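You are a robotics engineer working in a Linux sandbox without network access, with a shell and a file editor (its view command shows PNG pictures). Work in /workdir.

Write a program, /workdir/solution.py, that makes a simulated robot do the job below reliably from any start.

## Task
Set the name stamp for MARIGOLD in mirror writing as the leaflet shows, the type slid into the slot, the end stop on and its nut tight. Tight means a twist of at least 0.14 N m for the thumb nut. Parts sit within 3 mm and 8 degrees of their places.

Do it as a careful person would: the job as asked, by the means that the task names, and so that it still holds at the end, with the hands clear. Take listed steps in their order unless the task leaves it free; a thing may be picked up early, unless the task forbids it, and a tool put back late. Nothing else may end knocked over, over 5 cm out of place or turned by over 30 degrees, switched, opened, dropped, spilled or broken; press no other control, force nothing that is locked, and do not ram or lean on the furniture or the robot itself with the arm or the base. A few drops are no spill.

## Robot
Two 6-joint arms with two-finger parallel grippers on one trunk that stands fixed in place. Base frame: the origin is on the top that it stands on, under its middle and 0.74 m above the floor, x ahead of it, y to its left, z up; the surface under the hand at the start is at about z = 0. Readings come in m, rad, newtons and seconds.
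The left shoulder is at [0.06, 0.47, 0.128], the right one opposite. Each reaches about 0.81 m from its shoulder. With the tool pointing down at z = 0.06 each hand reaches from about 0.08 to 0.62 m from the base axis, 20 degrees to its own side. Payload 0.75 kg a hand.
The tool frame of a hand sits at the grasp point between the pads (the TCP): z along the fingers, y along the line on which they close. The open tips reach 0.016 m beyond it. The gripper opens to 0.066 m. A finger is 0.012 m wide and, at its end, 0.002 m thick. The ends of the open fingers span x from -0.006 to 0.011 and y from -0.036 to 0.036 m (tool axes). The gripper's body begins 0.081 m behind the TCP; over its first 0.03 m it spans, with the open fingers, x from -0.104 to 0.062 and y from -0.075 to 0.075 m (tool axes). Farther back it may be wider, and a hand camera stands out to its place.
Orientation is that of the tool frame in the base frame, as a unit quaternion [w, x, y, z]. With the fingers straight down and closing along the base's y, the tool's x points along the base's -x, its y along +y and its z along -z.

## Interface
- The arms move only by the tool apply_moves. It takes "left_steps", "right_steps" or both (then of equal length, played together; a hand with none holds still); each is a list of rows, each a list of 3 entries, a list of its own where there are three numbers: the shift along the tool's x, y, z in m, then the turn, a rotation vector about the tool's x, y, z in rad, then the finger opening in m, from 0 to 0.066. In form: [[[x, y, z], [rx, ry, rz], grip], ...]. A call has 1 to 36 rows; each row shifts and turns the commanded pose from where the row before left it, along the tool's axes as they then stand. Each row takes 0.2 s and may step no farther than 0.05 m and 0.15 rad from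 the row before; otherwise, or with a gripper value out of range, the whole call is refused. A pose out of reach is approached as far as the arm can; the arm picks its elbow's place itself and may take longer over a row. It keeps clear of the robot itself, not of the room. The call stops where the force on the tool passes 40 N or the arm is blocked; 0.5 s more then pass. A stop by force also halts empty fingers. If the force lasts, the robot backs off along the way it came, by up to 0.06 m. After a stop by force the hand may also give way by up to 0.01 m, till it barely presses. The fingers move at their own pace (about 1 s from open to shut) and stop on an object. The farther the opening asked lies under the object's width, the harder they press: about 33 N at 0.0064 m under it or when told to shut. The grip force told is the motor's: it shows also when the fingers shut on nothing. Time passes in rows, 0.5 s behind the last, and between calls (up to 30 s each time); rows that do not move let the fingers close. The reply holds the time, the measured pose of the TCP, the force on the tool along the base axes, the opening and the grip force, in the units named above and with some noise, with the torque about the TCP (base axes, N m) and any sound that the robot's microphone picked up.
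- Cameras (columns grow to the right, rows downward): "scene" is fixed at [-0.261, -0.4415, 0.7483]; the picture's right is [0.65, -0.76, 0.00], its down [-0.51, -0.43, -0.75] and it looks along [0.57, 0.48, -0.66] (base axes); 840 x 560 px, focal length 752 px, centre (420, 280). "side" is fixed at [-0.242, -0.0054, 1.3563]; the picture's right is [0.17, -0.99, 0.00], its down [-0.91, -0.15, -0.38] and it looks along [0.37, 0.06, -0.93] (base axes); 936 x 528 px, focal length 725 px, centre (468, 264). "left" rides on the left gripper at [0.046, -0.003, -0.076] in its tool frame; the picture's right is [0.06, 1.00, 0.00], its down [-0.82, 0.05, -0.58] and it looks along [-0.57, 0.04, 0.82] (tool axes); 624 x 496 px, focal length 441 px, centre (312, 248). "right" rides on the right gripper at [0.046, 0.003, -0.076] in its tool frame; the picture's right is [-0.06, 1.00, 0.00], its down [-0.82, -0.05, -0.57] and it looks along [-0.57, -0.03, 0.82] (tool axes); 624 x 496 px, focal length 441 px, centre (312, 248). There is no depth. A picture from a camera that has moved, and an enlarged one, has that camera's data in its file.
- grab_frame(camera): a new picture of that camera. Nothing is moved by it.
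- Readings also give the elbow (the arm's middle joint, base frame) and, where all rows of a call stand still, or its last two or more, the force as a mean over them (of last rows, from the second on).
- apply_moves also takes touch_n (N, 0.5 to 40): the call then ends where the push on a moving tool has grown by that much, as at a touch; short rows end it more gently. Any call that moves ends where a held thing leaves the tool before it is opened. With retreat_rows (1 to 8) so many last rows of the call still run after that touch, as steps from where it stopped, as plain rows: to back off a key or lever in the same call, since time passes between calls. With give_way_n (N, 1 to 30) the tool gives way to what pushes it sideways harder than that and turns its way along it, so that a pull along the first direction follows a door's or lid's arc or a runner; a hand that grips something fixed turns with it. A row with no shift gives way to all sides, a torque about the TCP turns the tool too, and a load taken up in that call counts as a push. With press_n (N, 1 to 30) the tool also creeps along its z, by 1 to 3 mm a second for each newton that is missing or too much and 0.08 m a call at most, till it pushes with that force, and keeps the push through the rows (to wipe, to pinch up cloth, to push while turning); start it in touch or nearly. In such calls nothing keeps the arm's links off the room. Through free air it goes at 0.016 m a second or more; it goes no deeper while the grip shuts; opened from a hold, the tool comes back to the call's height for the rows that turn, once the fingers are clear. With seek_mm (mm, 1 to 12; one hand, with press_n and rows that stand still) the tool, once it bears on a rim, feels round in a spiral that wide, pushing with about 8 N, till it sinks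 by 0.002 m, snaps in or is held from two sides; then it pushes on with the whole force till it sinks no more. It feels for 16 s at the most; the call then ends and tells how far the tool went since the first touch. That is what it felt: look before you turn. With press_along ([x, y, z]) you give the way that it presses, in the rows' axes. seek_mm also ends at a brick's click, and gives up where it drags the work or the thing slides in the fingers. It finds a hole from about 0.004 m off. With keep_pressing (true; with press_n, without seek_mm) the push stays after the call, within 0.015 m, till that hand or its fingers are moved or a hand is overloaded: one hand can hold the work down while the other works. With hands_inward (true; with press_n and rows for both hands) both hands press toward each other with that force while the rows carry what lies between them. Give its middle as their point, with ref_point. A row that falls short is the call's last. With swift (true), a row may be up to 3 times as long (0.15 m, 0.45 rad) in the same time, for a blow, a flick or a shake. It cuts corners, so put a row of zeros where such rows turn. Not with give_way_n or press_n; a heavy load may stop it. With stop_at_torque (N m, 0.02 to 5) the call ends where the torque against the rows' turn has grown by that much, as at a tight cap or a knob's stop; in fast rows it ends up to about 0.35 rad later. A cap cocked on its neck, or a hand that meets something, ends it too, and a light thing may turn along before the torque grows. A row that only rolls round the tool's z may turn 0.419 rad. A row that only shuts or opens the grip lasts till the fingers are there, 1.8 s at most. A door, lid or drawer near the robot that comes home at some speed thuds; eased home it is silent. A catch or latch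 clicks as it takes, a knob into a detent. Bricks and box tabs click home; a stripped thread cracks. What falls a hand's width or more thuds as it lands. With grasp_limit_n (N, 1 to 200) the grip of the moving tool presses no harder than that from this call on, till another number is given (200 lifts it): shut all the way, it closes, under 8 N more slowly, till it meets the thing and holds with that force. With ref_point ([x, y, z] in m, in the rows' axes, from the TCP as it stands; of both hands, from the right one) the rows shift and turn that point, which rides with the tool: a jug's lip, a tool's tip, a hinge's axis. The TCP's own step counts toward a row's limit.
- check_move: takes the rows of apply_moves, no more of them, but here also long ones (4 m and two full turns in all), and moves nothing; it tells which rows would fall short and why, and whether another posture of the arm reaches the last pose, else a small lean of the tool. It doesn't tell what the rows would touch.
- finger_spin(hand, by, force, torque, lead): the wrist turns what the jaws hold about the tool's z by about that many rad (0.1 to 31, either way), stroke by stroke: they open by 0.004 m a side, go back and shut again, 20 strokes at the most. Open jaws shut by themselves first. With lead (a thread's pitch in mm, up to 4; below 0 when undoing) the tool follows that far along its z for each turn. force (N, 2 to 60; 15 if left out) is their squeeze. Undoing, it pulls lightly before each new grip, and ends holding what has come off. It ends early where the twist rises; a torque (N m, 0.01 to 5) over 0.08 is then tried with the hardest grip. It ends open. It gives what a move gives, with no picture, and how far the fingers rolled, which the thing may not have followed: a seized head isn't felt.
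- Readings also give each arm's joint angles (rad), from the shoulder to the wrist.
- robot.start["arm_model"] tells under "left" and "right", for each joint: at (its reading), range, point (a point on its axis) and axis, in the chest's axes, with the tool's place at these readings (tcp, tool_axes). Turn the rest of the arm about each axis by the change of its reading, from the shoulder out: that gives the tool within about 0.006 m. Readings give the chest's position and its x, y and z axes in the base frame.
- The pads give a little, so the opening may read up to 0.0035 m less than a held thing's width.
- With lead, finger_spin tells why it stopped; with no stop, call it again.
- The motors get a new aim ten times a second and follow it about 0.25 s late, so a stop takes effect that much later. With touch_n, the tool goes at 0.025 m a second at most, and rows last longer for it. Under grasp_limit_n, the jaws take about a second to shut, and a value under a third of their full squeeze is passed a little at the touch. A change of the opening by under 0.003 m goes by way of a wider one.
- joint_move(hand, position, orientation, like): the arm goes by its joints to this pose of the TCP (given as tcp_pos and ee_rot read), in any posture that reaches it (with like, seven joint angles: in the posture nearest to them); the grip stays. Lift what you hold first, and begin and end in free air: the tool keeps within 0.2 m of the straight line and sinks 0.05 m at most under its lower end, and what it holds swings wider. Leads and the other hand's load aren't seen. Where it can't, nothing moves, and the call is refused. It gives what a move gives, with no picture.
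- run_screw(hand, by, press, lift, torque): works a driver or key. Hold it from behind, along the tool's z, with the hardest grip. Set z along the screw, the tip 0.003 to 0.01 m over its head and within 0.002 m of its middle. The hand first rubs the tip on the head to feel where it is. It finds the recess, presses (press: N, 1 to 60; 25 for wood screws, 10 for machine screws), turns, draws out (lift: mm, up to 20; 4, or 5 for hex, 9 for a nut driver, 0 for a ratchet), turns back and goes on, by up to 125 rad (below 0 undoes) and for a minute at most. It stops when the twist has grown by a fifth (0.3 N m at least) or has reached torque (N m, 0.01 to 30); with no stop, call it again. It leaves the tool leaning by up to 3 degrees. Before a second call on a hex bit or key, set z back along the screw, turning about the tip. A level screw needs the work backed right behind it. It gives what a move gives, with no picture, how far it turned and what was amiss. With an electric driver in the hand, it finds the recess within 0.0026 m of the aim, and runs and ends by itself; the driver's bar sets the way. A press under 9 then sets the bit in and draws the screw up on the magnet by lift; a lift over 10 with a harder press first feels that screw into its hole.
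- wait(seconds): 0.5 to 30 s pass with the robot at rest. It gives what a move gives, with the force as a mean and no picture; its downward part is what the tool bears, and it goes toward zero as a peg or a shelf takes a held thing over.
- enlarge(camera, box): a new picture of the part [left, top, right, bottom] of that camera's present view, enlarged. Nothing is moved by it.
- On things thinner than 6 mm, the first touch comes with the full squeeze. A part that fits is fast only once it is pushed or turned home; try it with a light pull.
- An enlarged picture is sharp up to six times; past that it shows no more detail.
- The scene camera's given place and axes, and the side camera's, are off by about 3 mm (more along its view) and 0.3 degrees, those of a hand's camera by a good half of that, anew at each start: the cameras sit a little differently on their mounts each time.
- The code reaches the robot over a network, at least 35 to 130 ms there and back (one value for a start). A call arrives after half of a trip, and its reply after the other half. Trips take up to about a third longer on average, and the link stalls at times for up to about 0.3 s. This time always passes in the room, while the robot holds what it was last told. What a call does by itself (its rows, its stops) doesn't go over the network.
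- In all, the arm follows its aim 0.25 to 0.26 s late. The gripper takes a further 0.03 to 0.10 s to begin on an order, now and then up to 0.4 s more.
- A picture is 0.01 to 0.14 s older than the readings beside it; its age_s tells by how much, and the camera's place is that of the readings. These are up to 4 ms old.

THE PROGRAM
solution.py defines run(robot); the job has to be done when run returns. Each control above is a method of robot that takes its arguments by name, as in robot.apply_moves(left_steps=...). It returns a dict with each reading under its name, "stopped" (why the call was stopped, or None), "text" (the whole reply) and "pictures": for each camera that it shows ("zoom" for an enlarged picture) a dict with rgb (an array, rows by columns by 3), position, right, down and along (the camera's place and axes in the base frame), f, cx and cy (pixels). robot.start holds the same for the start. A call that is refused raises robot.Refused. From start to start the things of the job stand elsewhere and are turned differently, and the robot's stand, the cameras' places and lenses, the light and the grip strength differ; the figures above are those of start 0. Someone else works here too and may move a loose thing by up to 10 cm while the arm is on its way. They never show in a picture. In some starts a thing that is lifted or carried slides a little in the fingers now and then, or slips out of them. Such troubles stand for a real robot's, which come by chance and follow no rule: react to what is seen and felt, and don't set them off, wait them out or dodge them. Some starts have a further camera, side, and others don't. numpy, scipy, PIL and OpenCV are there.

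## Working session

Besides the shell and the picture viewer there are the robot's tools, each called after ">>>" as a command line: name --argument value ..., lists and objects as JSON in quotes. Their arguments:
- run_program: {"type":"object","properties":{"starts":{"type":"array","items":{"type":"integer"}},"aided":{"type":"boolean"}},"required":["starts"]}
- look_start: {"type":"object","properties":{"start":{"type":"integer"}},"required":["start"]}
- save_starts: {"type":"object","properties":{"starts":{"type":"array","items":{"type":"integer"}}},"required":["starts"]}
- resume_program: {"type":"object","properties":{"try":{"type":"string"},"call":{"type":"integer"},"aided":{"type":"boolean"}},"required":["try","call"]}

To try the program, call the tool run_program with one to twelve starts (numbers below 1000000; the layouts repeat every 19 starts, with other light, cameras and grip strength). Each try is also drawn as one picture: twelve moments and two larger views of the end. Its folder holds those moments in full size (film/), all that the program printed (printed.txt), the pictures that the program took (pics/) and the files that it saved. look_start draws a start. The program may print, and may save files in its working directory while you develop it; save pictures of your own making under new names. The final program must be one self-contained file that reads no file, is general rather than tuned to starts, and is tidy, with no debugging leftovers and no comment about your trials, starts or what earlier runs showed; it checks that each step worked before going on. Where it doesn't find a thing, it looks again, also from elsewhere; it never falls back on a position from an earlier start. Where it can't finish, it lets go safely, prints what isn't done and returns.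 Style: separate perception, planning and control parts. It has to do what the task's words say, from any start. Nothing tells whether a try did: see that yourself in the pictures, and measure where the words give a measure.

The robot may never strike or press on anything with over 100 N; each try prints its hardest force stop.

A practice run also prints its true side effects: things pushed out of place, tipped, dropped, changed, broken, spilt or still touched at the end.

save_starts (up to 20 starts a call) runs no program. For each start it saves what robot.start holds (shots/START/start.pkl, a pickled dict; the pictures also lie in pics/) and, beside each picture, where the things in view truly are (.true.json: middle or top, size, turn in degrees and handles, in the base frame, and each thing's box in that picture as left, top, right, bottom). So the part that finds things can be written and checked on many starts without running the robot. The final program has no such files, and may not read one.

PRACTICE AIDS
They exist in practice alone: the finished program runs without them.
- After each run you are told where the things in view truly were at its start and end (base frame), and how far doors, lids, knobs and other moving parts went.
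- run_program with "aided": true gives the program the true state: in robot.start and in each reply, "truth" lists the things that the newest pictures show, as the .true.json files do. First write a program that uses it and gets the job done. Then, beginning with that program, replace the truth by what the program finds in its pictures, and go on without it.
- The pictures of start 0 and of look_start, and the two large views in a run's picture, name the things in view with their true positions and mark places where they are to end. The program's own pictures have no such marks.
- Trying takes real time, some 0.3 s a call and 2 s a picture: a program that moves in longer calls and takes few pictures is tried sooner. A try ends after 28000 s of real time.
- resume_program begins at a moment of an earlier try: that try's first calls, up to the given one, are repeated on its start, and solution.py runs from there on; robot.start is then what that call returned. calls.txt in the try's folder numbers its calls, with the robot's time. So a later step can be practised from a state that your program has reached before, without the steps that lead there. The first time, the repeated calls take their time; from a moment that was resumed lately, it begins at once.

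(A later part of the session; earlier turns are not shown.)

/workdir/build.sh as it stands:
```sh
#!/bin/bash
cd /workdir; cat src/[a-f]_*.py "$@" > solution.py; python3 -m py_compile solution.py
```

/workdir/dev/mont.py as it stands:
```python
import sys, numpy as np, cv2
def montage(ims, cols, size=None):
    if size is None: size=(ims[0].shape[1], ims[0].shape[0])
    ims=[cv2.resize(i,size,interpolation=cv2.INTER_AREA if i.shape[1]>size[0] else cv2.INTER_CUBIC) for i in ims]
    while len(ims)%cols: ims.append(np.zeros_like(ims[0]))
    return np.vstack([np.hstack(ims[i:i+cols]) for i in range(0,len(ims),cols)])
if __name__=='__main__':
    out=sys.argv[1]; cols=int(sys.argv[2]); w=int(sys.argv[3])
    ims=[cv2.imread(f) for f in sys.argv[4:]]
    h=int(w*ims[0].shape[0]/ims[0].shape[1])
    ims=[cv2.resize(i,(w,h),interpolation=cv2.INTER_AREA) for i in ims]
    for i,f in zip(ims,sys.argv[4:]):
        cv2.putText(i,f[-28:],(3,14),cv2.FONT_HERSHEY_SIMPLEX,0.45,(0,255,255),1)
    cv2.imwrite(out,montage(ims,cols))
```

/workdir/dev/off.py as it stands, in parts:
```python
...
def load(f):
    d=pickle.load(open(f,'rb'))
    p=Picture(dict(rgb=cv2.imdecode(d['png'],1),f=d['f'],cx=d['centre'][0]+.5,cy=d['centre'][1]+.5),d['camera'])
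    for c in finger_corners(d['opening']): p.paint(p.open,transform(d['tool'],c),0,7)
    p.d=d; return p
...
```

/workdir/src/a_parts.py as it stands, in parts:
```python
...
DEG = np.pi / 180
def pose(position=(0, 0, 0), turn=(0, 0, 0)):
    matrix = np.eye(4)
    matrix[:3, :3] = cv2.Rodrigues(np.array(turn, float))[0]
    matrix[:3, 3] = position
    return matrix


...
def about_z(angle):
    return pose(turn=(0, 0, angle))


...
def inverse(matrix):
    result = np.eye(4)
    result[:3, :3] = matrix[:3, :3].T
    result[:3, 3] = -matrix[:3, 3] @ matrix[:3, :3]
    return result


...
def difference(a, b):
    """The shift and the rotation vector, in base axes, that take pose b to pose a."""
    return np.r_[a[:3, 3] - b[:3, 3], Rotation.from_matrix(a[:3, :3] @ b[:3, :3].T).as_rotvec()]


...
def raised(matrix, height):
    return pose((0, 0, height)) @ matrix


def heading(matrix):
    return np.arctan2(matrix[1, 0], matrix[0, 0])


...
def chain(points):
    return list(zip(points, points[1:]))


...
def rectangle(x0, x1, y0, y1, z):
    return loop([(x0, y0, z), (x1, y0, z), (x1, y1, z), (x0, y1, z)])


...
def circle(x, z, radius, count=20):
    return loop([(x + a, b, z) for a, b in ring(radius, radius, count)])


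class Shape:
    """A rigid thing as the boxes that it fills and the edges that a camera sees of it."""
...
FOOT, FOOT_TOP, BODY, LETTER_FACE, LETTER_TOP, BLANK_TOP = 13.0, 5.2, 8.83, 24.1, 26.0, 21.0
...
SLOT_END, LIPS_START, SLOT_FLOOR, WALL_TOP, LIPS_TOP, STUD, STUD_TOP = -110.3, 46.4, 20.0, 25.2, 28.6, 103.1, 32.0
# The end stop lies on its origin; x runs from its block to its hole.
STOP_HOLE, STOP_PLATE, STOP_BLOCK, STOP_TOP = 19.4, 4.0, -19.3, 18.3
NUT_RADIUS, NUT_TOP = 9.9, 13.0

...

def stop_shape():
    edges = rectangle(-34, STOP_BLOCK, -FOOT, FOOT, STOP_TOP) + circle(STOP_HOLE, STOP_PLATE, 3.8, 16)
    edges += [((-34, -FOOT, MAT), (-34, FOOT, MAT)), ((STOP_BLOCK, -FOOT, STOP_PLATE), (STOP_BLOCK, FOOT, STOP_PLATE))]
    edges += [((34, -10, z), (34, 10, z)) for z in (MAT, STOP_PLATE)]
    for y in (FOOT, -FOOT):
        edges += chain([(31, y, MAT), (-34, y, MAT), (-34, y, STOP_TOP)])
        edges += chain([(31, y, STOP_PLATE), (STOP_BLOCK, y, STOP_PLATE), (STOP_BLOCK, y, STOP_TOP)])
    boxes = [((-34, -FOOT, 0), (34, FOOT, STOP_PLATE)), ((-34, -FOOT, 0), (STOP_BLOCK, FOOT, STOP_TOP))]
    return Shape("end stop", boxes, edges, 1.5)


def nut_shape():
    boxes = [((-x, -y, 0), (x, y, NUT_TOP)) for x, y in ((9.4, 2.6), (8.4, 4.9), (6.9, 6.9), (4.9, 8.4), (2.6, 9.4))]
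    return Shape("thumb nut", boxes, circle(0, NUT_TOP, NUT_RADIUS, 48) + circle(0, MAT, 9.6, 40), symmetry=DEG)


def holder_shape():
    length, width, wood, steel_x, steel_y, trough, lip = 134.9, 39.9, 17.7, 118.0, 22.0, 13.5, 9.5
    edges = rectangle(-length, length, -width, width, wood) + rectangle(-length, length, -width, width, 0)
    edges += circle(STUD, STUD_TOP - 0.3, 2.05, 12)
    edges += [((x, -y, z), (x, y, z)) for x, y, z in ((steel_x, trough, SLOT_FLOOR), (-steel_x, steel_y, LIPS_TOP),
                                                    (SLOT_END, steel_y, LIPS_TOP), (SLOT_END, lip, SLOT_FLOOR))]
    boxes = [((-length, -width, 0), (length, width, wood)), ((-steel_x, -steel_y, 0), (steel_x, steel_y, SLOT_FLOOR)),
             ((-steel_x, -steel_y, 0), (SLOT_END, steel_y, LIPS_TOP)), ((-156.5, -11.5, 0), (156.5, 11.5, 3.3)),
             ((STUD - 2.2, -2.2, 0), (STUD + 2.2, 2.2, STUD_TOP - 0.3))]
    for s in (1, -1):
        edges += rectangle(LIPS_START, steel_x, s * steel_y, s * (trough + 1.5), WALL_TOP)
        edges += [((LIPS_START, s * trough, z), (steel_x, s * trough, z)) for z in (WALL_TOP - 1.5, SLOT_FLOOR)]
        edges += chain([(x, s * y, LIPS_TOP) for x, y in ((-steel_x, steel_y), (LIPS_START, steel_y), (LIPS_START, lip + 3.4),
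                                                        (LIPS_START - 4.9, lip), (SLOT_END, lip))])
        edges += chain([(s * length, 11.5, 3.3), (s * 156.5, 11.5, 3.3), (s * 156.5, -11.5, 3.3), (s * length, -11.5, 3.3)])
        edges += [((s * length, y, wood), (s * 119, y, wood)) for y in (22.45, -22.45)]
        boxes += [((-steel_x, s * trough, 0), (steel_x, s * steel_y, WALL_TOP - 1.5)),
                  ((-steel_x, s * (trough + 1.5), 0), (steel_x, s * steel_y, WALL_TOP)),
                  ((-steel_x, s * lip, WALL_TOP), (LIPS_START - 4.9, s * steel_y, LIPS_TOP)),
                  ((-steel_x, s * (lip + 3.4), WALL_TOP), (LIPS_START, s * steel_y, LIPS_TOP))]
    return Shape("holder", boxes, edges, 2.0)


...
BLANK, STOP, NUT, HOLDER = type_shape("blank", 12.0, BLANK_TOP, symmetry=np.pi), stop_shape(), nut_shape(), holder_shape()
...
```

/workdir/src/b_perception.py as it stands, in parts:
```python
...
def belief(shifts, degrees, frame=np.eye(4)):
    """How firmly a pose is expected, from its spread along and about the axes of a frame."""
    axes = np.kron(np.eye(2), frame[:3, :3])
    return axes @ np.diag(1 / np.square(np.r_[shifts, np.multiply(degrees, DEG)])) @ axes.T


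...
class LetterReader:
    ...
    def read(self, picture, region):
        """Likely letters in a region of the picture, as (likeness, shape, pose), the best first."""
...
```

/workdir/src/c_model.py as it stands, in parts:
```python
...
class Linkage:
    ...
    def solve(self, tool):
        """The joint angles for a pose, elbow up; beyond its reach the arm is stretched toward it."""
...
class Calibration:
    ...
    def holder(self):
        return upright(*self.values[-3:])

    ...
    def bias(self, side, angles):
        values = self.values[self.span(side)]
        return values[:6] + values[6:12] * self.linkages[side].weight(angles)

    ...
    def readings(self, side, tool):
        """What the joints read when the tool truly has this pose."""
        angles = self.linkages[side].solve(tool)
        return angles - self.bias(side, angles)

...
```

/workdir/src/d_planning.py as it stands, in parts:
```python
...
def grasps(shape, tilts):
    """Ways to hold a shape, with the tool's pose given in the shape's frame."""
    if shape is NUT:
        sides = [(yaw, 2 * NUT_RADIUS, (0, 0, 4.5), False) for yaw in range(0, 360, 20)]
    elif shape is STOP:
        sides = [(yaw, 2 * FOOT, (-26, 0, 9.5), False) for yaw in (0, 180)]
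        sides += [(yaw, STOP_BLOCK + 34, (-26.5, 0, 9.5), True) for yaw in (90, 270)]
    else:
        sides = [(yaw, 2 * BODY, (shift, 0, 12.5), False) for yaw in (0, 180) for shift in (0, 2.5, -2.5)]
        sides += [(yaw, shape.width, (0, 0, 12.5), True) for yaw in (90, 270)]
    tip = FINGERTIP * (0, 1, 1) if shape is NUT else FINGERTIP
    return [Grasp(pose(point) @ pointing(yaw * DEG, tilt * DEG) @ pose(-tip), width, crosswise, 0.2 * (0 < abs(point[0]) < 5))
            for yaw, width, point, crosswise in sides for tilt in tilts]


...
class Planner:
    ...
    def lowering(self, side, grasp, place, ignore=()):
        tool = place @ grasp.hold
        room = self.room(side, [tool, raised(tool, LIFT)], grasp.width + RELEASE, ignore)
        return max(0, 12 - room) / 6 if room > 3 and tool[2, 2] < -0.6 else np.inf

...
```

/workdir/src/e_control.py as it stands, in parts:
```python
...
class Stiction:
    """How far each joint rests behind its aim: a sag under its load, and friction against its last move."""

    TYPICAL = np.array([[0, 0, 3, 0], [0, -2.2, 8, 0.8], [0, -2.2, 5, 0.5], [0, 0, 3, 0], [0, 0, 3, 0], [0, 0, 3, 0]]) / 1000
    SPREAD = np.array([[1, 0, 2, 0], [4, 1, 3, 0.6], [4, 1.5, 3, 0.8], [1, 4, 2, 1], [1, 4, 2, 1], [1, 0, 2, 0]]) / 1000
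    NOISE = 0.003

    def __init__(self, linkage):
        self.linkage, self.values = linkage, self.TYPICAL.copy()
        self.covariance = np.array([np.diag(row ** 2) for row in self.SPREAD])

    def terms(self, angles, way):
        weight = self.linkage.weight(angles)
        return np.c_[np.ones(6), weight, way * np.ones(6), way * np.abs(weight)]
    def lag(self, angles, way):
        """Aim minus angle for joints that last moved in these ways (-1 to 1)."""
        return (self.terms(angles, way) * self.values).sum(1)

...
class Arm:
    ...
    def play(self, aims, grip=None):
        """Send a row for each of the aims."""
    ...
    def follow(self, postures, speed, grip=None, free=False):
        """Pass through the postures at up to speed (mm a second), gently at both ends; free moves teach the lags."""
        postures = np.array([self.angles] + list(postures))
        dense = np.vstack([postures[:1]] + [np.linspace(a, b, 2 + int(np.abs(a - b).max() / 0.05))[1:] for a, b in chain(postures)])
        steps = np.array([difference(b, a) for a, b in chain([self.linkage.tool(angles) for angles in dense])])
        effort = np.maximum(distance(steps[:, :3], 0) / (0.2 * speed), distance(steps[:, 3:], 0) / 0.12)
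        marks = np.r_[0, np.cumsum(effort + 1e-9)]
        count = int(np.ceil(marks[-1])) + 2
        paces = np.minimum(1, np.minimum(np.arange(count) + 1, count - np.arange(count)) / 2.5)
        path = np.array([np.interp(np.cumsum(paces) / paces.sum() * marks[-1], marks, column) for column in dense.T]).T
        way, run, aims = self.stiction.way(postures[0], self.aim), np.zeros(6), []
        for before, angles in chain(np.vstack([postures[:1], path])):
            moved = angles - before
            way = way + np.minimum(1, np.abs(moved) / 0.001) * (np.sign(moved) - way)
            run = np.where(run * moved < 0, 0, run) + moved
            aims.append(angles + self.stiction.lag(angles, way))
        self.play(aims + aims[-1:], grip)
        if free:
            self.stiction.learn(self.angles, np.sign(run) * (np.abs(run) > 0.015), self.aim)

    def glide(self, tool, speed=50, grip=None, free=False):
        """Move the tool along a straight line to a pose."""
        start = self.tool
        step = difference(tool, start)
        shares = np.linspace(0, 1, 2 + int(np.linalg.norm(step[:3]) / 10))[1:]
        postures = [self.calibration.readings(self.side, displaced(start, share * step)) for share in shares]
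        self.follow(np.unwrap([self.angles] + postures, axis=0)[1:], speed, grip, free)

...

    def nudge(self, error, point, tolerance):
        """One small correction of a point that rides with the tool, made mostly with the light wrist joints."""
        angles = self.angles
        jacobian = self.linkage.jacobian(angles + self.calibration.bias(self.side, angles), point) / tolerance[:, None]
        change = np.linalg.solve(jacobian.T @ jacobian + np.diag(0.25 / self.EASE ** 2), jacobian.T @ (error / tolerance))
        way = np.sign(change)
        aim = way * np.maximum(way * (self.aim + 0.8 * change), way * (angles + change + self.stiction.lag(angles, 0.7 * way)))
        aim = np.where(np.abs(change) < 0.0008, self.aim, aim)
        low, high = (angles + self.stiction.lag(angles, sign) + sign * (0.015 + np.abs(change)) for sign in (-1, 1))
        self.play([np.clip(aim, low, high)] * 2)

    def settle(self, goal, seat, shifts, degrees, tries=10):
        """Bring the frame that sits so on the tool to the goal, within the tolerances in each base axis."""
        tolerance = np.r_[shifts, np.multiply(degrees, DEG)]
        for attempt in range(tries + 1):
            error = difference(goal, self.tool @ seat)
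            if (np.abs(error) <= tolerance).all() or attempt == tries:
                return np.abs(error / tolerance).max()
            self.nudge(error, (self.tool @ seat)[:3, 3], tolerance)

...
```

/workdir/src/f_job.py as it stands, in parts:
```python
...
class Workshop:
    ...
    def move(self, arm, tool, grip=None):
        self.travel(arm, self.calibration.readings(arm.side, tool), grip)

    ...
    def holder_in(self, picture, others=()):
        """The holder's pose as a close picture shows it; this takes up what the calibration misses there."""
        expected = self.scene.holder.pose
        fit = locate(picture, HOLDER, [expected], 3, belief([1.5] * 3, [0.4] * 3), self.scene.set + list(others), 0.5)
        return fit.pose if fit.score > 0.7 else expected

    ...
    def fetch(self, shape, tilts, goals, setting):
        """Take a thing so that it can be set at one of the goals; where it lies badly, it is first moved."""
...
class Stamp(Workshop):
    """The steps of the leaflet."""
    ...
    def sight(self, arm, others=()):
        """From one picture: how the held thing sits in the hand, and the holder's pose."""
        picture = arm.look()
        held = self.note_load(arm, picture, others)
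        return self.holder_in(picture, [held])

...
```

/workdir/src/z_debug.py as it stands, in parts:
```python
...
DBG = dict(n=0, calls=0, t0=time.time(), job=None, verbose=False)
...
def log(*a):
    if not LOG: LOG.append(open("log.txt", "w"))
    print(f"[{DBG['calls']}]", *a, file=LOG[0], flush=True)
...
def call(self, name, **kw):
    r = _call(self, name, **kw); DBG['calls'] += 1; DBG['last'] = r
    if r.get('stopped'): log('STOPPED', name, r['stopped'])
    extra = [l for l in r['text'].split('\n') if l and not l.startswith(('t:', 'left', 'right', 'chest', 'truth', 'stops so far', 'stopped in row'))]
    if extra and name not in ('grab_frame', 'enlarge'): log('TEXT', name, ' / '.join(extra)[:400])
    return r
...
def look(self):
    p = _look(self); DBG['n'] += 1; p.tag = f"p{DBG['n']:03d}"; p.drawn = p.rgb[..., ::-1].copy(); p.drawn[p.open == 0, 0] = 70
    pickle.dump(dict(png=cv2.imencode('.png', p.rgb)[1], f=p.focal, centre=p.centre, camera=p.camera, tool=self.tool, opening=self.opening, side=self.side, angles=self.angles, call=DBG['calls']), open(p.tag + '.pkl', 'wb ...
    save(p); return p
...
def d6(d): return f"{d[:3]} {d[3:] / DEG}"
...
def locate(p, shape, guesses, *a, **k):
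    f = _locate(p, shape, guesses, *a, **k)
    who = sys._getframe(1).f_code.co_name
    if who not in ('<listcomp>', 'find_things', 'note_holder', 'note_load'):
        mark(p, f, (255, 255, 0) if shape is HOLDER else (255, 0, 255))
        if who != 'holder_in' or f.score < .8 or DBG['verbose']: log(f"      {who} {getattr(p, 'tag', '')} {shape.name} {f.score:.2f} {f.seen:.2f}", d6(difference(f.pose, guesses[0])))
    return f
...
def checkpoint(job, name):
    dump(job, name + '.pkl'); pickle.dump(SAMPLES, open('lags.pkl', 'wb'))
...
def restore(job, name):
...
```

View /workdir/tmp/a.png

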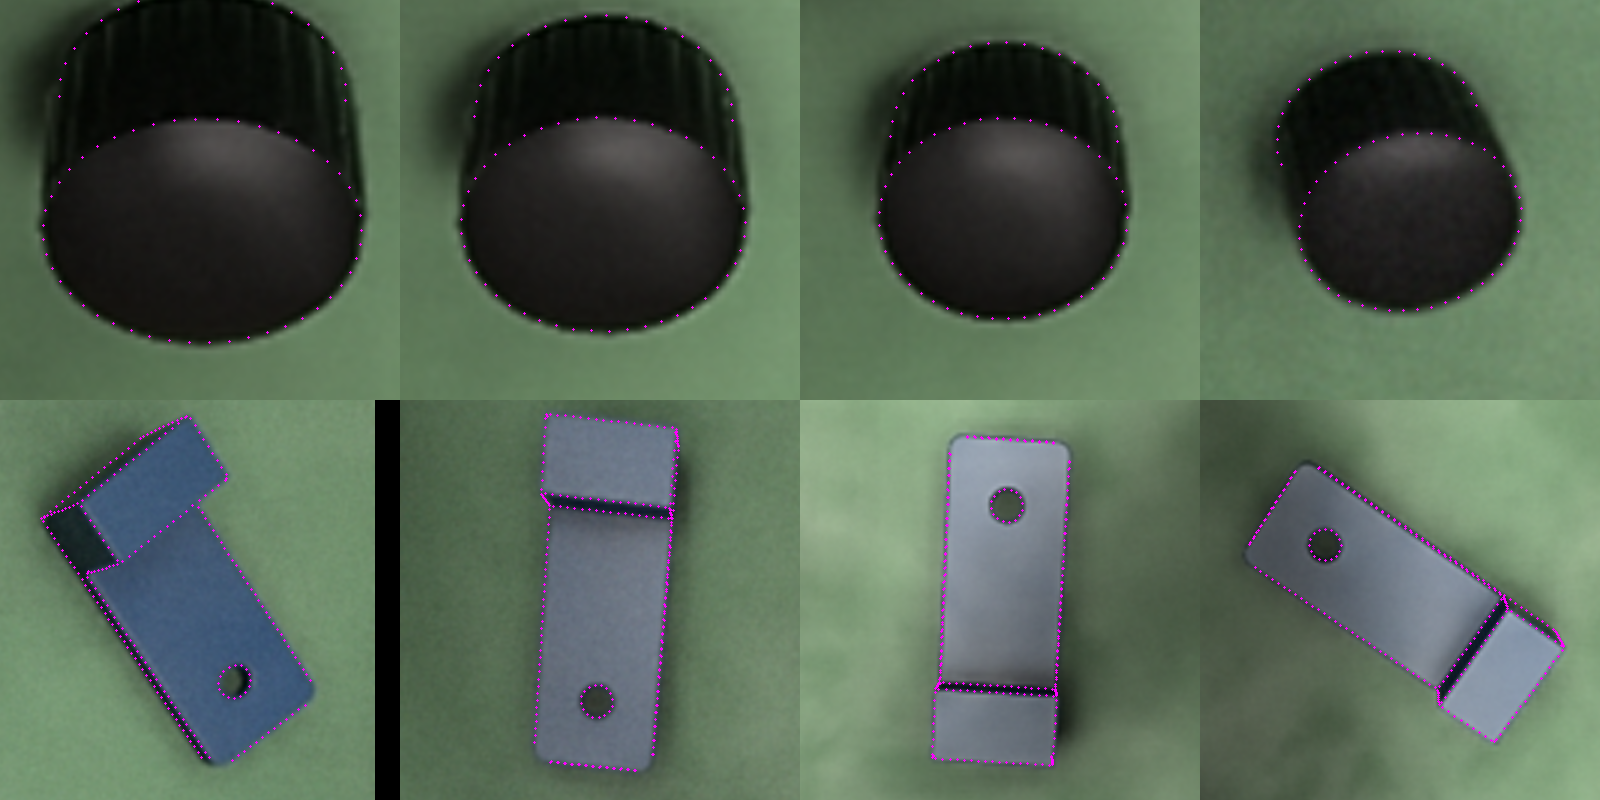

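```bash
cd /workdir && python3 - <<'EOF'
p='src/a_parts.py'; s=open(p).read()
s=s.replace('''STOP_HOLE, STOP_PLATE, STOP_BLOCK, STOP_TOP = 19.4, 4.0, -19.3, 18.3
NUT_RADIUS, NUT_TOP = 9.9, 13.0''','''STOP_END, STOP_SIDE, STOP_HOLE, STOP_PLATE, STOP_BLOCK, STOP_TOP = 33.8, 12.9, 19.95, 3.6, -18.9, 17.7
NUT_RADIUS, NUT_TOP = 9.85, 12.6''')
a=s.index('def stop_shape'); b=s.index('def holder_shape')
s=s[:a]+'''def stop_shape():
    edges = rectangle(-STOP_END, STOP_BLOCK, -STOP_SIDE, STOP_SIDE, STOP_TOP) + circle(STOP_HOLE, STOP_PLATE, 3.5, 16)
    edges += [((x, -y, z), (x, y, z)) for x, y, z in ((-STOP_END, STOP_SIDE, 0), (STOP_BLOCK, STOP_SIDE, STOP_PLATE),
                                                    (STOP_END, 10, 0), (STOP_END, 10, STOP_PLATE))]
    for y in (STOP_SIDE, -STOP_SIDE):
        edges += chain([(STOP_END - 3, y, 0), (-STOP_END, y, 0), (-STOP_END, y, STOP_TOP)])
        edges += chain([(STOP_END - 3, y, STOP_PLATE), (STOP_BLOCK, y, STOP_PLATE), (STOP_BLOCK, y, STOP_TOP)])
    boxes = [((-STOP_END, -STOP_SIDE, 0), (x, STOP_SIDE, z)) for x, z in ((STOP_END, STOP_PLATE), (STOP_BLOCK, STOP_TOP))]
    return Shape("end stop", boxes, edges, 1.5)


def nut_shape():
    boxes = [((-x, -y, 0), (x, y, NUT_TOP)) for x, y in ((9.4, 2.6), (8.4, 4.9), (6.9, 6.9), (4.9, 8.4), (2.6, 9.4))]
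    return Shape("thumb nut", boxes, circle(0, NUT_TOP, NUT_RADIUS, 48) + circle(0, 0, NUT_RADIUS - 0.3, 40), symmetry=DEG)


'''+s[b:]
open(p,'w').write(s)
p='src/d_planning.py'; s=open(p).read()
s=s.replace("(yaw, 2 * FOOT, (-26, 0, 9.5), False)","(yaw, 2 * STOP_SIDE, (-26, 0, 9.5), False)").replace("STOP_BLOCK + 34","STOP_BLOCK + STOP_END")
open(p,'w').write(s)
p='src/e_control.py'; s=open(p).read()
a=s.index('    def nudge'); b=s.index('    def settle')
s=s[:a]+'''    def nudge(self, error, point, tolerance):
        """One small correction of a point that rides with the tool; shoulder and elbow jerk, so they are spared."""
        angles = self.angles
        jacobian = self.linkage.jacobian(angles + self.calibration.bias(self.side, angles), point) / tolerance[:, None]
        for joints in ((1, 0, 0, 1, 1, 1), (1, 1, 1, 1, 1, 1)):
            usable = jacobian * joints
            change = np.linalg.solve(usable.T @ usable + np.diag(0.25 / self.EASE ** 2), usable.T @ (error / tolerance))
            if np.abs(error / tolerance - usable @ change).max() < 0.9:
                break
        way = np.sign(change)
        aim = way * np.maximum(way * (self.aim + 0.7 * change), way * (angles + change + self.stiction.lag(angles, 0.6 * way)))
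        low, high = (angles + self.stiction.lag(angles, sign) + sign * (0.008 + np.abs(change)) for sign in (-1, 1))
        self.play([np.where(np.abs(change) < 0.0008, self.aim, np.clip(aim, low, high))] * 2)

'''+s[b:]
s=s.replace('''    TYPICAL = np.array([[0, 0, 3, 0], [0, -2.2, 8, 0.8], [0, -2.2, 5, 0.5], [0, 0, 3, 0], [0, 0, 3, 0], [0, 0, 3, 0]]) / 1000
    SPREAD = np.array([[1, 0, 2, 0], [4, 1, 3, 0.6], [4, 1.5, 3, 0.8], [1, 4, 2, 1], [1, 4, 2, 1], [1, 0, 2, 0]]) / 1000
    NOISE = 0.003''','''    TYPICAL = np.array([[0, 0, 2.6, 0], [-1, -2.5, 2, 1.7], [0, -1.8, 7, 0], [0, -8, 2, 3], [0, 0, 3.5, 0], [0, 0, 3, 0]]) / 1000
    SPREAD = np.array([[1, 0, 1, 0], [2, 0.5, 2, 0.3], [2, 0.5, 1.5, 0], [1, 3, 1, 1], [1, 3, 1, 1], [1, 0, 1, 0]]) / 1000
    NOISE = 0.005''')
s=s.replace('''        if free:
            self.stiction.learn''','''        if free and self.angles[2] > 0.9:
            self.stiction.learn''')
open(p,'w').write(s)
EOF
cat > src/x4.py <<'EOF'
def run(robot):
    job = Stamp(robot); restore(job, '/workdir/runs/009_start6/end.pkl'); DBG['verbose'] = True
    for a in job.arms.values(): a.stiction = Stiction(a.linkage)
    place = pose((STUD, 0, STUD_TOP))
    def setting(side, grasp, goal):
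        tool = job.scene.holder.pose @ goal @ grasp.hold
        return job.planner.lowering(side, grasp, job.scene.holder.pose @ goal, job.scene.fixed) + abs(np.cos(heading(tool))) + .05 * job.calibration.readings(side, tool)[5]
    arm, goal = job.fetch(NUT, [0], [(place @ about_z(t * DEG), 0) for t in range(0, 360, 10)], setting)
    log('roll', arm.angles[5], 'seat', arm.load.seat[:3, 3])
    job.move(arm, job.scene.holder.pose @ raised(goal, 25) @ inverse(arm.load.seat))
    H = job.sight(arm)
    arm.glide(H @ raised(goal, 5) @ inverse(arm.load.seat), 30, free=True)
    for _ in range(3):
        H = job.sight(arm); arm.settle(H @ raised(goal, 3), arm.load.seat, (.4, .4, 2.5), (1, 1, 5))
    H = job.sight(arm)
    def rel(tag):
        H = job.sight(arm); log(tag, d6(difference(inverse(H) @ arm.tool @ arm.load.seat, goal)), 'roll', arm.angles[5], 'M', arm.link.readings[arm.side + '_moment'])
    rel('hover')
    arm.glide(H @ raised(goal, -2) @ inverse(arm.load.seat), 10); rel('down')
    arm.glide(H @ raised(goal, -5) @ inverse(arm.load.seat), 10); rel('down')
    checkpoint(job, 'onstud')
    for i in range(3):
        r = job.link.call('finger_spin', hand=arm.side, by=12, force=15, torque=.25, lead=1); log(r['text'].replace('\n', ' | '))
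        p = arm.look(); H = job.holder_in(p); f = locate(p, NUT, [H @ raised(goal, z) for z in (0, -3, -6, -9)], 4, belief((1, 1, 3), (2, 2, 1)), grain=.4)
        log('nut', f.score, d6(difference(inverse(H) @ f.pose, goal)), 'tool', d6(difference(inverse(H) @ arm.tool, goal)))
EOF
./build.sh src/z_debug.py src/x4.py; tail -2 runs/009_start6/calls.txt
```

```text
464 689.5 s apply_moves
465 689.6 s grab_frame
```

>>> resume_program --try "009_start6" --call 465

```text
start 6: the program crashed; ended at 690 s after 0 calls; force stops 0; side effects: none; picture: runs/011_start6/film.png
truly, at the start (base frame, m): blank spacer middle [0.405, 0.356, 0.011], turned 45.0 degrees; letter d type middle [0.431, -0.145, 0.013], turned -113.0 degrees; letter l type middle [0.232, 0.201, 0.013], turned 153.0 degrees; letter o type middle [0.251, -0.118, 0.013], turned 88.0 degrees; letter g type middle [0.168, -0.067, 0.013], turned -35.0 degrees; letter i type middle [0.171, 0.051, 0.013], turned 33.0 degrees; letter r type middle [0.263, 0.285, 0.013], turned -74.0 degrees; letter a type middle [0.287, -0.256, 0.013], turned -55.0 degrees; letter m type middle [0.228, 0.039, 0.013], turned 12.0 degrees; blank spacer middle [0.432, -0.076, 0.011], turned 96.0 degrees; end stop middle [0.21, 0.118, 0.01], turned -108.0 degrees; thumb nut middle [0.274, 0.223, 0.007], turned -48.0 degrees; type holder middle [0.335, 0.02, 0.021], turned -90.0 degrees; letter n type middle [0.39, -0.24, 0.013], turned -94.0 degrees; pattern card middle [0.573, -0.151, 0.076], turned -96.0 degrees; letter e type middle [0.39, 0.28, 0.013], turned -87.0 degrees
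truly, at the end (base frame, m): blank spacer middle [0.334, -0.022, 0.031], turned 90.0 degrees; letter d type middle [0.335, 0.11, 0.033], turned -90.0 degrees; letter l type middle [0.335, 0.094, 0.033], turned -90.0 degrees; letter o type middle [0.335, 0.078, 0.033], turned 90.0 degrees; letter g type middle [0.335, 0.06, 0.033], turned -90.0 degrees; letter i type middle [0.335, 0.045, 0.033], turned -90.0 degrees; letter r type middle [0.335, 0.032, 0.033], turned -90.0 degrees; letter a type middle [0.335, 0.015, 0.033], turned -90.0 degrees; letter m type middle [0.335, -0.005, 0.033], turned -90.0 degrees; end stop middle [0.334, -0.062, 0.03], turned -90.0 degrees; thumb nut middle [0.274, 0.223, 0.007], turned -48.0 degrees; type holder middle [0.335, 0.02, 0.021], turned -90.0 degrees; letter n type middle [0.39, -0.24, 0.013], turned -94.0 degrees; buckle middle [0.225, -0.448, 0.016], turned -90.0 degrees; pattern card middle [0.573, -0.151, 0.076], turned -96.0 degrees; knurled nut middle [0.43, -0.45, 0.005], turned -90.0 degrees
Traceback (most recent call last):
  File "solution.py", line 1662, in run
    job = Stamp(robot); restore(job, '/workdir/runs/009_start6/end.pkl'); DBG['verbose'] = True
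  File "solution.py", line 1230, in __init__
    mounts = {side: inverse(linkages[side].tool(self.link.angles(side))) @ Picture.stated_camera(robot.start["pictures"][side])
                                                                                                 ~~~~~~~~~~~~~~~~~~~~~~~^^^^^^
KeyError: 'right'
```

```bash
cd /workdir && cat >> src/z_debug.py <<'EOF'
def resumed(robot, name):
    any_ = dict(position=[0, 0, 0], right=[1, 0, 0], down=[0, 1, 0], along=[0, 0, 1])
    robot.start['pictures'] = dict(scene=any_, left=any_, right=any_)
    job = Stamp(robot); restore(job, name); return job
EOF
sed -i "s|job = Stamp(robot); restore(job, '/workdir/runs/009_start6/end.pkl');|job = resumed(robot, '/workdir/runs/009_start6/end.pkl');|" src/x4.py; ./build.sh src/z_debug.py src/x4.py
```

```text
(no output)
```

>>> resume_program --try "009_start6" --call 465

```text
start 6: the program ran to its end; ended at 955 s after 59 calls; force stops 0; side effects: type holder is still touched; picture: runs/012_start6/film.png
truly, at the start (base frame, m): blank spacer middle [0.405, 0.356, 0.011], turned 45.0 degrees; letter d type middle [0.431, -0.145, 0.013], turned -113.0 degrees; letter l type middle [0.232, 0.201, 0.013], turned 153.0 degrees; letter o type middle [0.251, -0.118, 0.013], turned 88.0 degrees; letter g type middle [0.168, -0.067, 0.013], turned -35.0 degrees; letter i type middle [0.171, 0.051, 0.013], turned 33.0 degrees; letter r type middle [0.263, 0.285, 0.013], turned -74.0 degrees; letter a type middle [0.287, -0.256, 0.013], turned -55.0 degrees; letter m type middle [0.228, 0.039, 0.013], turned 12.0 degrees; blank spacer middle [0.432, -0.076, 0.011], turned 96.0 degrees; end stop middle [0.21, 0.118, 0.01], turned -108.0 degrees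; thumb nut middle [0.274, 0.223, 0.007], turned -48.0 degrees; type holder middle [0.335, 0.02, 0.021], turned -90.0 degrees; letter n type middle [0.39, -0.24, 0.013], turned -94.0 degrees; pattern card middle [0.573, -0.151, 0.076], turned -96.0 degrees; letter e type middle [0.39, 0.28, 0.013], turned -87.0 degrees
truly, at the end (base frame, m): blank spacer middle [0.335, -0.023, 0.031], turned 90.0 degrees; letter d type middle [0.335, 0.109, 0.033], turned -90.0 degrees; letter l type middle [0.335, 0.094, 0.033], turned -90.0 degrees; letter o type middle [0.335, 0.077, 0.033], turned 90.0 degrees; letter g type middle [0.336, 0.059, 0.033], turned -90.0 degrees; letter i type middle [0.336, 0.045, 0.033], turned -90.0 degrees; letter r type middle [0.335, 0.031, 0.033], turned -90.0 degrees; letter a type middle [0.335, 0.014, 0.033], turned -90.0 degrees; letter m type middle [0.335, -0.005, 0.033], turned -90.0 degrees; blank spacer middle [0.335, 0.124, 0.031], turned 90.0 degrees; end stop middle [0.335, -0.063, 0.03], turned -90.0 degrees; thumb nut middle [0.335, -0.083, 0.036], turned 112.0 degrees; type holder middle [0.335, 0.02, 0.021], turned -90.0 degrees; letter n type middle [0.39, -0.24, 0.013], turned -94.0 degrees; letter e type middle [0.39, 0.28, 0.013], turned -87.0 degrees; pattern card middle [0.573, -0.151, 0.076], turned -96.0 degrees
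```

```bash
cd /workdir && cut -c1-900 runs/012_start6/log.txt | sed 's/  */ /g'; tail -12 runs/012_start6/calls.txt; ls runs/012_start6/*.jpg
```

```text
[465] take thumb nut at [278.2 221.4 -0.1] 0 left tilt 0 x [-1. 0.] open 44 cost 0.0 goal [190. 0.]
[467] take p001 thumb nut 0.81 1.00 [-0.9 0.9 0.8] [-0. -0. -0.]
[468] glide by grip err [ 0.9 -1.4 -2.7] [-0.1 -0. 0. ] F [ 1.5 -0.6 3.4]
[469] grip p002 thumb nut 0.86 1.00 [0.3 0. 0.8] [-0. 0. -0.]
[470] glide by grip err [ 0.5 -0.6 -0.2] [-0.2 -0. 0. ] F [ 0.3 -0.4 3.5]
[471] grip p003 thumb nut 0.80 1.00 [-0.4 0.2 -0.7] [ 0. 0.1 -0. ]
[471] settle from [ 0.1 -0.5 -0.9] [-0.2 0.1 0. ] n=0 left 0.8
[473] load p004 0.86 0.59 [-0.3 0.2 -0.2] [ 0. -0.1 -0. ] op 18.6
[474] glide by rise err [ 0.5 -1.5 -0.3] [-0.2 -0.1 -0.2] F [ 0.9 -0.1 -5.8]
[474] put down [190. 0. 0.] -90
[476] load p005 0.95 0.59 [-0.8 -0. 1.1] [ 0. -0.1 -0. ] op 18.6
[477] glide by put_down err [ 0.9 -0.9 0.4] [-0.2 -0.1 -0.1] F [ 0.8 -1.7 2. ]
[478] glide by put_down err [ 0.7 -0.5 -1.9] [-0.2 -0.1 -0.1] F [-0.2 -0.2 7.8]
[481] glide by rise err [ 0.6 -0.7 0.7] [-0. -0.1 -0.1] F [ 0.6 -0.3 -5.4]
[481] take thumb nut at [190. 0. 0.] -90 right tilt 0 x [-1. 0.] open 44 cost -0.0 goal [103.1 0. ]
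[484] take p006 thumb nut 0.82 1.00 [-0.8 0.9 1.4] [-0. 0. -0.]
[485] glide by grip err [-0.1 0.4 0.8] [ 0.3 -0.1 -0.1] F [-0.1 2. 1.7]
[486] grip p007 thumb nut 0.87 1.00 [-0.3 0.4 0.6] [-0. -0. 0.]
[487] glide by grip err [ 0.4 0.2 -0.1] [ 0.1 -0.1 0. ] F [0. 1.6 3.4]
[488] grip p008 thumb nut 0.91 1.00 [-0.2 0.4 -0.1] [0.1 0. 0. ]
[492] settle from [ 0.2 0.7 -0.2] [ 0.2 -0.1 0. ] n=4 left 0.7
[494] load p009 0.93 0.58 [-0.7 -0. 0.1] [ 0.1 -0. 0. ] op 18.6
[495] glide by rise err [0.6 1.4 0.6] [-0. -0.1 0. ] F [ 1.3 0.3 -4.8]
[495] roll 2.936 seat [-1.1 -0.2 19.2]
[497] load p010 0.90 0.60 [-0.8 0. 1.1] [-0.4 -0.9 -0. ] op 18.6
[497] holder_in p010 holder 0.91 0.53 [0.3 0.1 0.3] [ 0.1 -0.4 0. ]
[498] glide by run err [0.9 0.3 0.3] [-0.2 -0.4 0.4] F [0.3 0.2 2. ]
[499] load p011 0.93 0.60 [ 0.1 0. -0.1] [ 0. 0.4 -0. ] op 18.6
[499] holder_in p011 holder 0.90 0.40 [-0. -0.2 -0. ] [-0. -0.4 -0. ]
[500] settle from [ 0.6 0.1 -2. ] [ 0.1 -0.5 0.3] n=1 left 0.8
[501] load p012 0.94 0.60 [-0. 0. 0.] [0. 0.1 0. ] op 18.6
[501] holder_in p012 holder 0.89 0.41 [ 0.4 -0.1 0.4] [-0. -0.6 -0.1]
[504] settle from [ 0.1 0.4 -1.6] [ 0.5 -0. -0.1] n=3 left 0.6
[505] load p013 0.94 0.61 [-0. -0. -0.] [ 0.1 -0. 0. ] op 18.6
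[505] holder_in p013 holder 0.90 0.39 [0.7 0.2 0.7] [ 0. -0.5 -0.1]
[512] settle from [ 0.2 0.4 -0.5] [ 0.6 0. -0. ] n=7 left 0.9
[513] load p014 0.90 0.61 [-0. -0. 0.] [0.1 0.1 0. ] op 18.6
[513] holder_in p014 holder 0.89 0.38 [-0.1 0.2 0.3] [ 0.1 -0.6 -0. ]
[514] load p015 0.91 0.61 [ 0. -0. -0.] [-0. -0. -0.] op 18.6
[514] holder_in p015 holder 0.88 0.38 [-0.1 0.2 0.4] [ 0. -0.5 -0. ]
[514] hover [0.4 0.4 2.2] [-0.4 -0.3 -0.6] roll -0.546 M [-0.19, 0.07, -0.01]
[515] glide by run err [ 0. 0.3 -1. ] [ 0.1 -0.1 0.1] F [3.3 4.3 8.6]
[516] load p016 0.91 0.59 [-0.1 0.1 -0. ] [-0.4 -0.7 -0. ] op 18.6
[516] holder_in p016 holder 0.88 0.37 [-0.4 0.3 0.2] [ 0.1 -0.5 0.1]
[516] down [ 0.3 0. -0.9] [-0.4 0.6 -0.1] roll -0.552 M [-0.16, 0.25, -0.04]
[517] glide by run err [ 0.1 1.1 -3.4] [-0.3 -0.2 0.3] F [-2.7 -3.9 8. ]
[518] load p017 0.91 0.59 [-0. 0. -0.] [-0.1 -0. -0. ] op 18.6
[518] holder_in p017 holder 0.90 0.37 [-0.3 -0.5 -0.6] [-0.1 -0.4 -0.1]
[518] down [ 0.3 0. -0.9] [-0.2 0.4 -0.3] roll -0.543 M [0.06, 0.18, -0.01]
[519] TEXT finger_spin fingers rolled: 8.552 / strokes: 6
[519] t: 844.0 | left_tcp_pos: [0.318, 0.3796, 0.2319] | left_ee_rot: [-0.001, -0.003, 1.0, 0.003] | left_wrist_force: [0.4, 0.2, 0.2] | left_mean force: [0.08, 0.11, 0.05] | left_moment: [0.02, -0.01, -0.02] | left_opening: 0.0294 | left_gripper_force: 0.1 | left_joint angles: [0.34, -0.279, 0.0, 1.855, -0.003, 1.573, 0.344] | left_elbow: [0.036, 0.4791, 0.433] | right_tcp_pos: [0.333, -0.0841, 0.0512] | right_ee_rot: [0.009, 0.714, 0.7, 0.002] | right_wrist_force: [0.8, 1.9, -0.1] | right_mean force: [1.69, 2.07, 0.34] | right_moment: [-0.09, 0.04, 0.03] | right_opening: 0.0659 | right_gripper_force: 0.0 | right_joint angles: [0.963, 0.494, 0.0, 1.463, -0.019, 1.183, 2.562] | right_elbow: [0.171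, -0.3101, 0.3642] | chest position: [-0.0001, 0.0002, 0.1279] | chest axes: [[1.0, 0.0, 0.0], [0.0, 1.0, 0.0], [0.0, 0.0, 1.0]] | fingers rolled: 8.552 | strokes: 6
[520] holder_in p018 holder 0.85 0.35 [-0.5 0.1 -0.3] [-0.1 -0.4 0.1]
[520] run p018 thumb nut 0.89 1.00 [-0. 0.7 -1.6] [-0.2 0.3 -0. ]
[520] nut 0.8938722624549301 [-0.7 -0. -1.6] [-0.3 -0.2 0. ] tool [ 2.5 -0.7 17.4] [-179.8 -2.3 -1.5]
[521] STOPPED finger_spin the grip shut on nothing
[521] TEXT finger_spin fingers rolled: 3.613 / strokes: 4 / stopped: the grip shut on nothing
[521] t: 952.5 | left_tcp_pos: [0.318, 0.3796, 0.2319] | left_ee_rot: [-0.001, -0.003, 1.0, 0.003] | left_wrist_force: [-0.1, -1.0, 0.8] | left_mean force: [0.03, 0.06, -0.15] | left_moment: [0.02, 0.0, 0.01] | left_opening: 0.0294 | left_gripper_force: 0.1 | left_joint angles: [0.34, -0.281, 0.0, 1.855, -0.003, 1.573, 0.344] | left_elbow: [0.036, 0.4791, 0.433] | right_tcp_pos: [0.3192, -0.0662, 0.0429] | right_ee_rot: [0.003, 0.564, 0.826, 0.009] | right_wrist_force: [-1.1, -1.7, 1.2] | right_mean force: [-2.23, -2.33, 1.35] | right_moment: [-0.01, 0.06, -0.04] | right_opening: 0.0 | right_gripper_force: 23.7 | right_joint angles: [1.002, 0.517, 0.0, 1.454, -0.005, 1.154, 2.203] | right_elbow: [0.1681, -0.3021, 0.3589] | chest position: [-0.0001, 0.0002, 0.1279] | chest axes: [[1.0, 0.0, 0.0], [0.0, 1.0, 0.0], [0.0, 0.0, 1.0]] | fingers rolled: 3.613 | strokes: 4 | stopped: the grip sh
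[522] holder_in p019 holder 0.92 0.14 [-0.4 -0.2 0.1] [ 0. 0.6 -0.1]
[522] run p019 thumb nut 0.00 0.00 [ 2.2 -0.3 -1.9] [-0.4 -1. 0.6]
[522] nut 0.0 [ 0.3 2.2 -1.9] [ 1.1 -0.4 0.6] tool [-15.3 -15.1 8.7] [-175. -37.4 -0.3]
[523] STOPPED finger_spin the jaws are shut, and hold nothing
[523] TEXT finger_spin fingers rolled: 0.0 / strokes: 0 / stopped: the jaws are shut, and hold nothing
[523] t: 955.0 | left_tcp_pos: [0.318, 0.3796, 0.2319] | left_ee_rot: [-0.001, -0.003, 1.0, 0.003] | left_wrist_force: [0.9, -0.3, 0.5] | left_mean force: [0.01, -0.04, 0.11] | left_moment: [0.01, -0.01, 0.01] | left_opening: 0.0294 | left_gripper_force: 0.0 | left_joint angles: [0.34, -0.281, 0.0, 1.855, -0.003, 1.573, 0.344] | left_elbow: [0.036, 0.4791, 0.433] | right_tcp_pos: [0.3195, -0.0662, 0.0429] | right_ee_rot: [0.003, 0.564, 0.826, 0.009] | right_wrist_force: [-1.6, -2.1, 1.1] | right_mean force: [-2.03, -2.05, 1.15] | right_moment: [0.02, 0.04, 0.01] | right_opening: 0.0 | right_gripper_force: 23.6 | right_joint angles: [1.002, 0.517, 0.0, 1.454, -0.005, 1.154, 2.203] | right_elbow: [0.1681, -0.3021, 0.3589] | chest position: [-0.0001, 0.0002, 0.1279] | chest axes: [[1.0, 0.0, 0.0], [0.0, 1.0, 0.0], [0.0, 0.0, 1.0]] | fingers rolled: 0.0 | strokes: 0 | stopped: the jaws are s
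[524] holder_in p020 holder 0.93 0.14 [-0.6 -0.2 0.1] [ 0.1 0.6 -0. ]
[524] run p020 thumb nut 0.00 0.00 [ 2.9 -2.3 -3.4] [-1.6 -1.6 0.5]
[524] nut 0.0 [ 2.2 2.9 -3.4] [ 1.6 -1.6 0.5] tool [-15.4 -14.9 8.7] [-175. -37.3 -0.4]
513 761.2 s grab_frame
514 761.6 s grab_frame
515 763.8 s apply_moves
516 763.9 s grab_frame
517 765.8 s apply_moves
518 765.9 s grab_frame
519 844.0 s finger_spin
520 844.1 s grab_frame
521 952.5 s finger_spin
522 952.6 s grab_frame
523 955.0 s finger_spin
524 955.1 s grab_frame
runs/012_start6/p001.jpg
runs/012_start6/p002.jpg
runs/012_start6/p003.jpg
runs/012_start6/p004.jpg
runs/012_start6/p005.jpg
runs/012_start6/p006.jpg
runs/012_start6/p007.jpg
runs/012_start6/p008.jpg
runs/012_start6/p009.jpg
runs/012_start6/p010.jpg
runs/012_start6/p011.jpg
runs/012_start6/p012.jpg
runs/012_start6/p013.jpg
runs/012_start6/p014.jpg
runs/012_start6/p015.jpg
runs/012_start6/p016.jpg
runs/012_start6/p017.jpg
runs/012_start6/p018.jpg
runs/012_start6/p019.jpg
runs/012_start6/p020.jpg
```

```bash
cd /workdir && python3 dev/mont.py tmp/a.png 3 560 runs/012_start6/p009.jpg runs/012_start6/p010.jpg runs/012_start6/p015.jpg runs/012_start6/p017.jpg runs/012_start6/p018.jpg runs/012_start6/p019.jpg
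```

```text
(no output)
```

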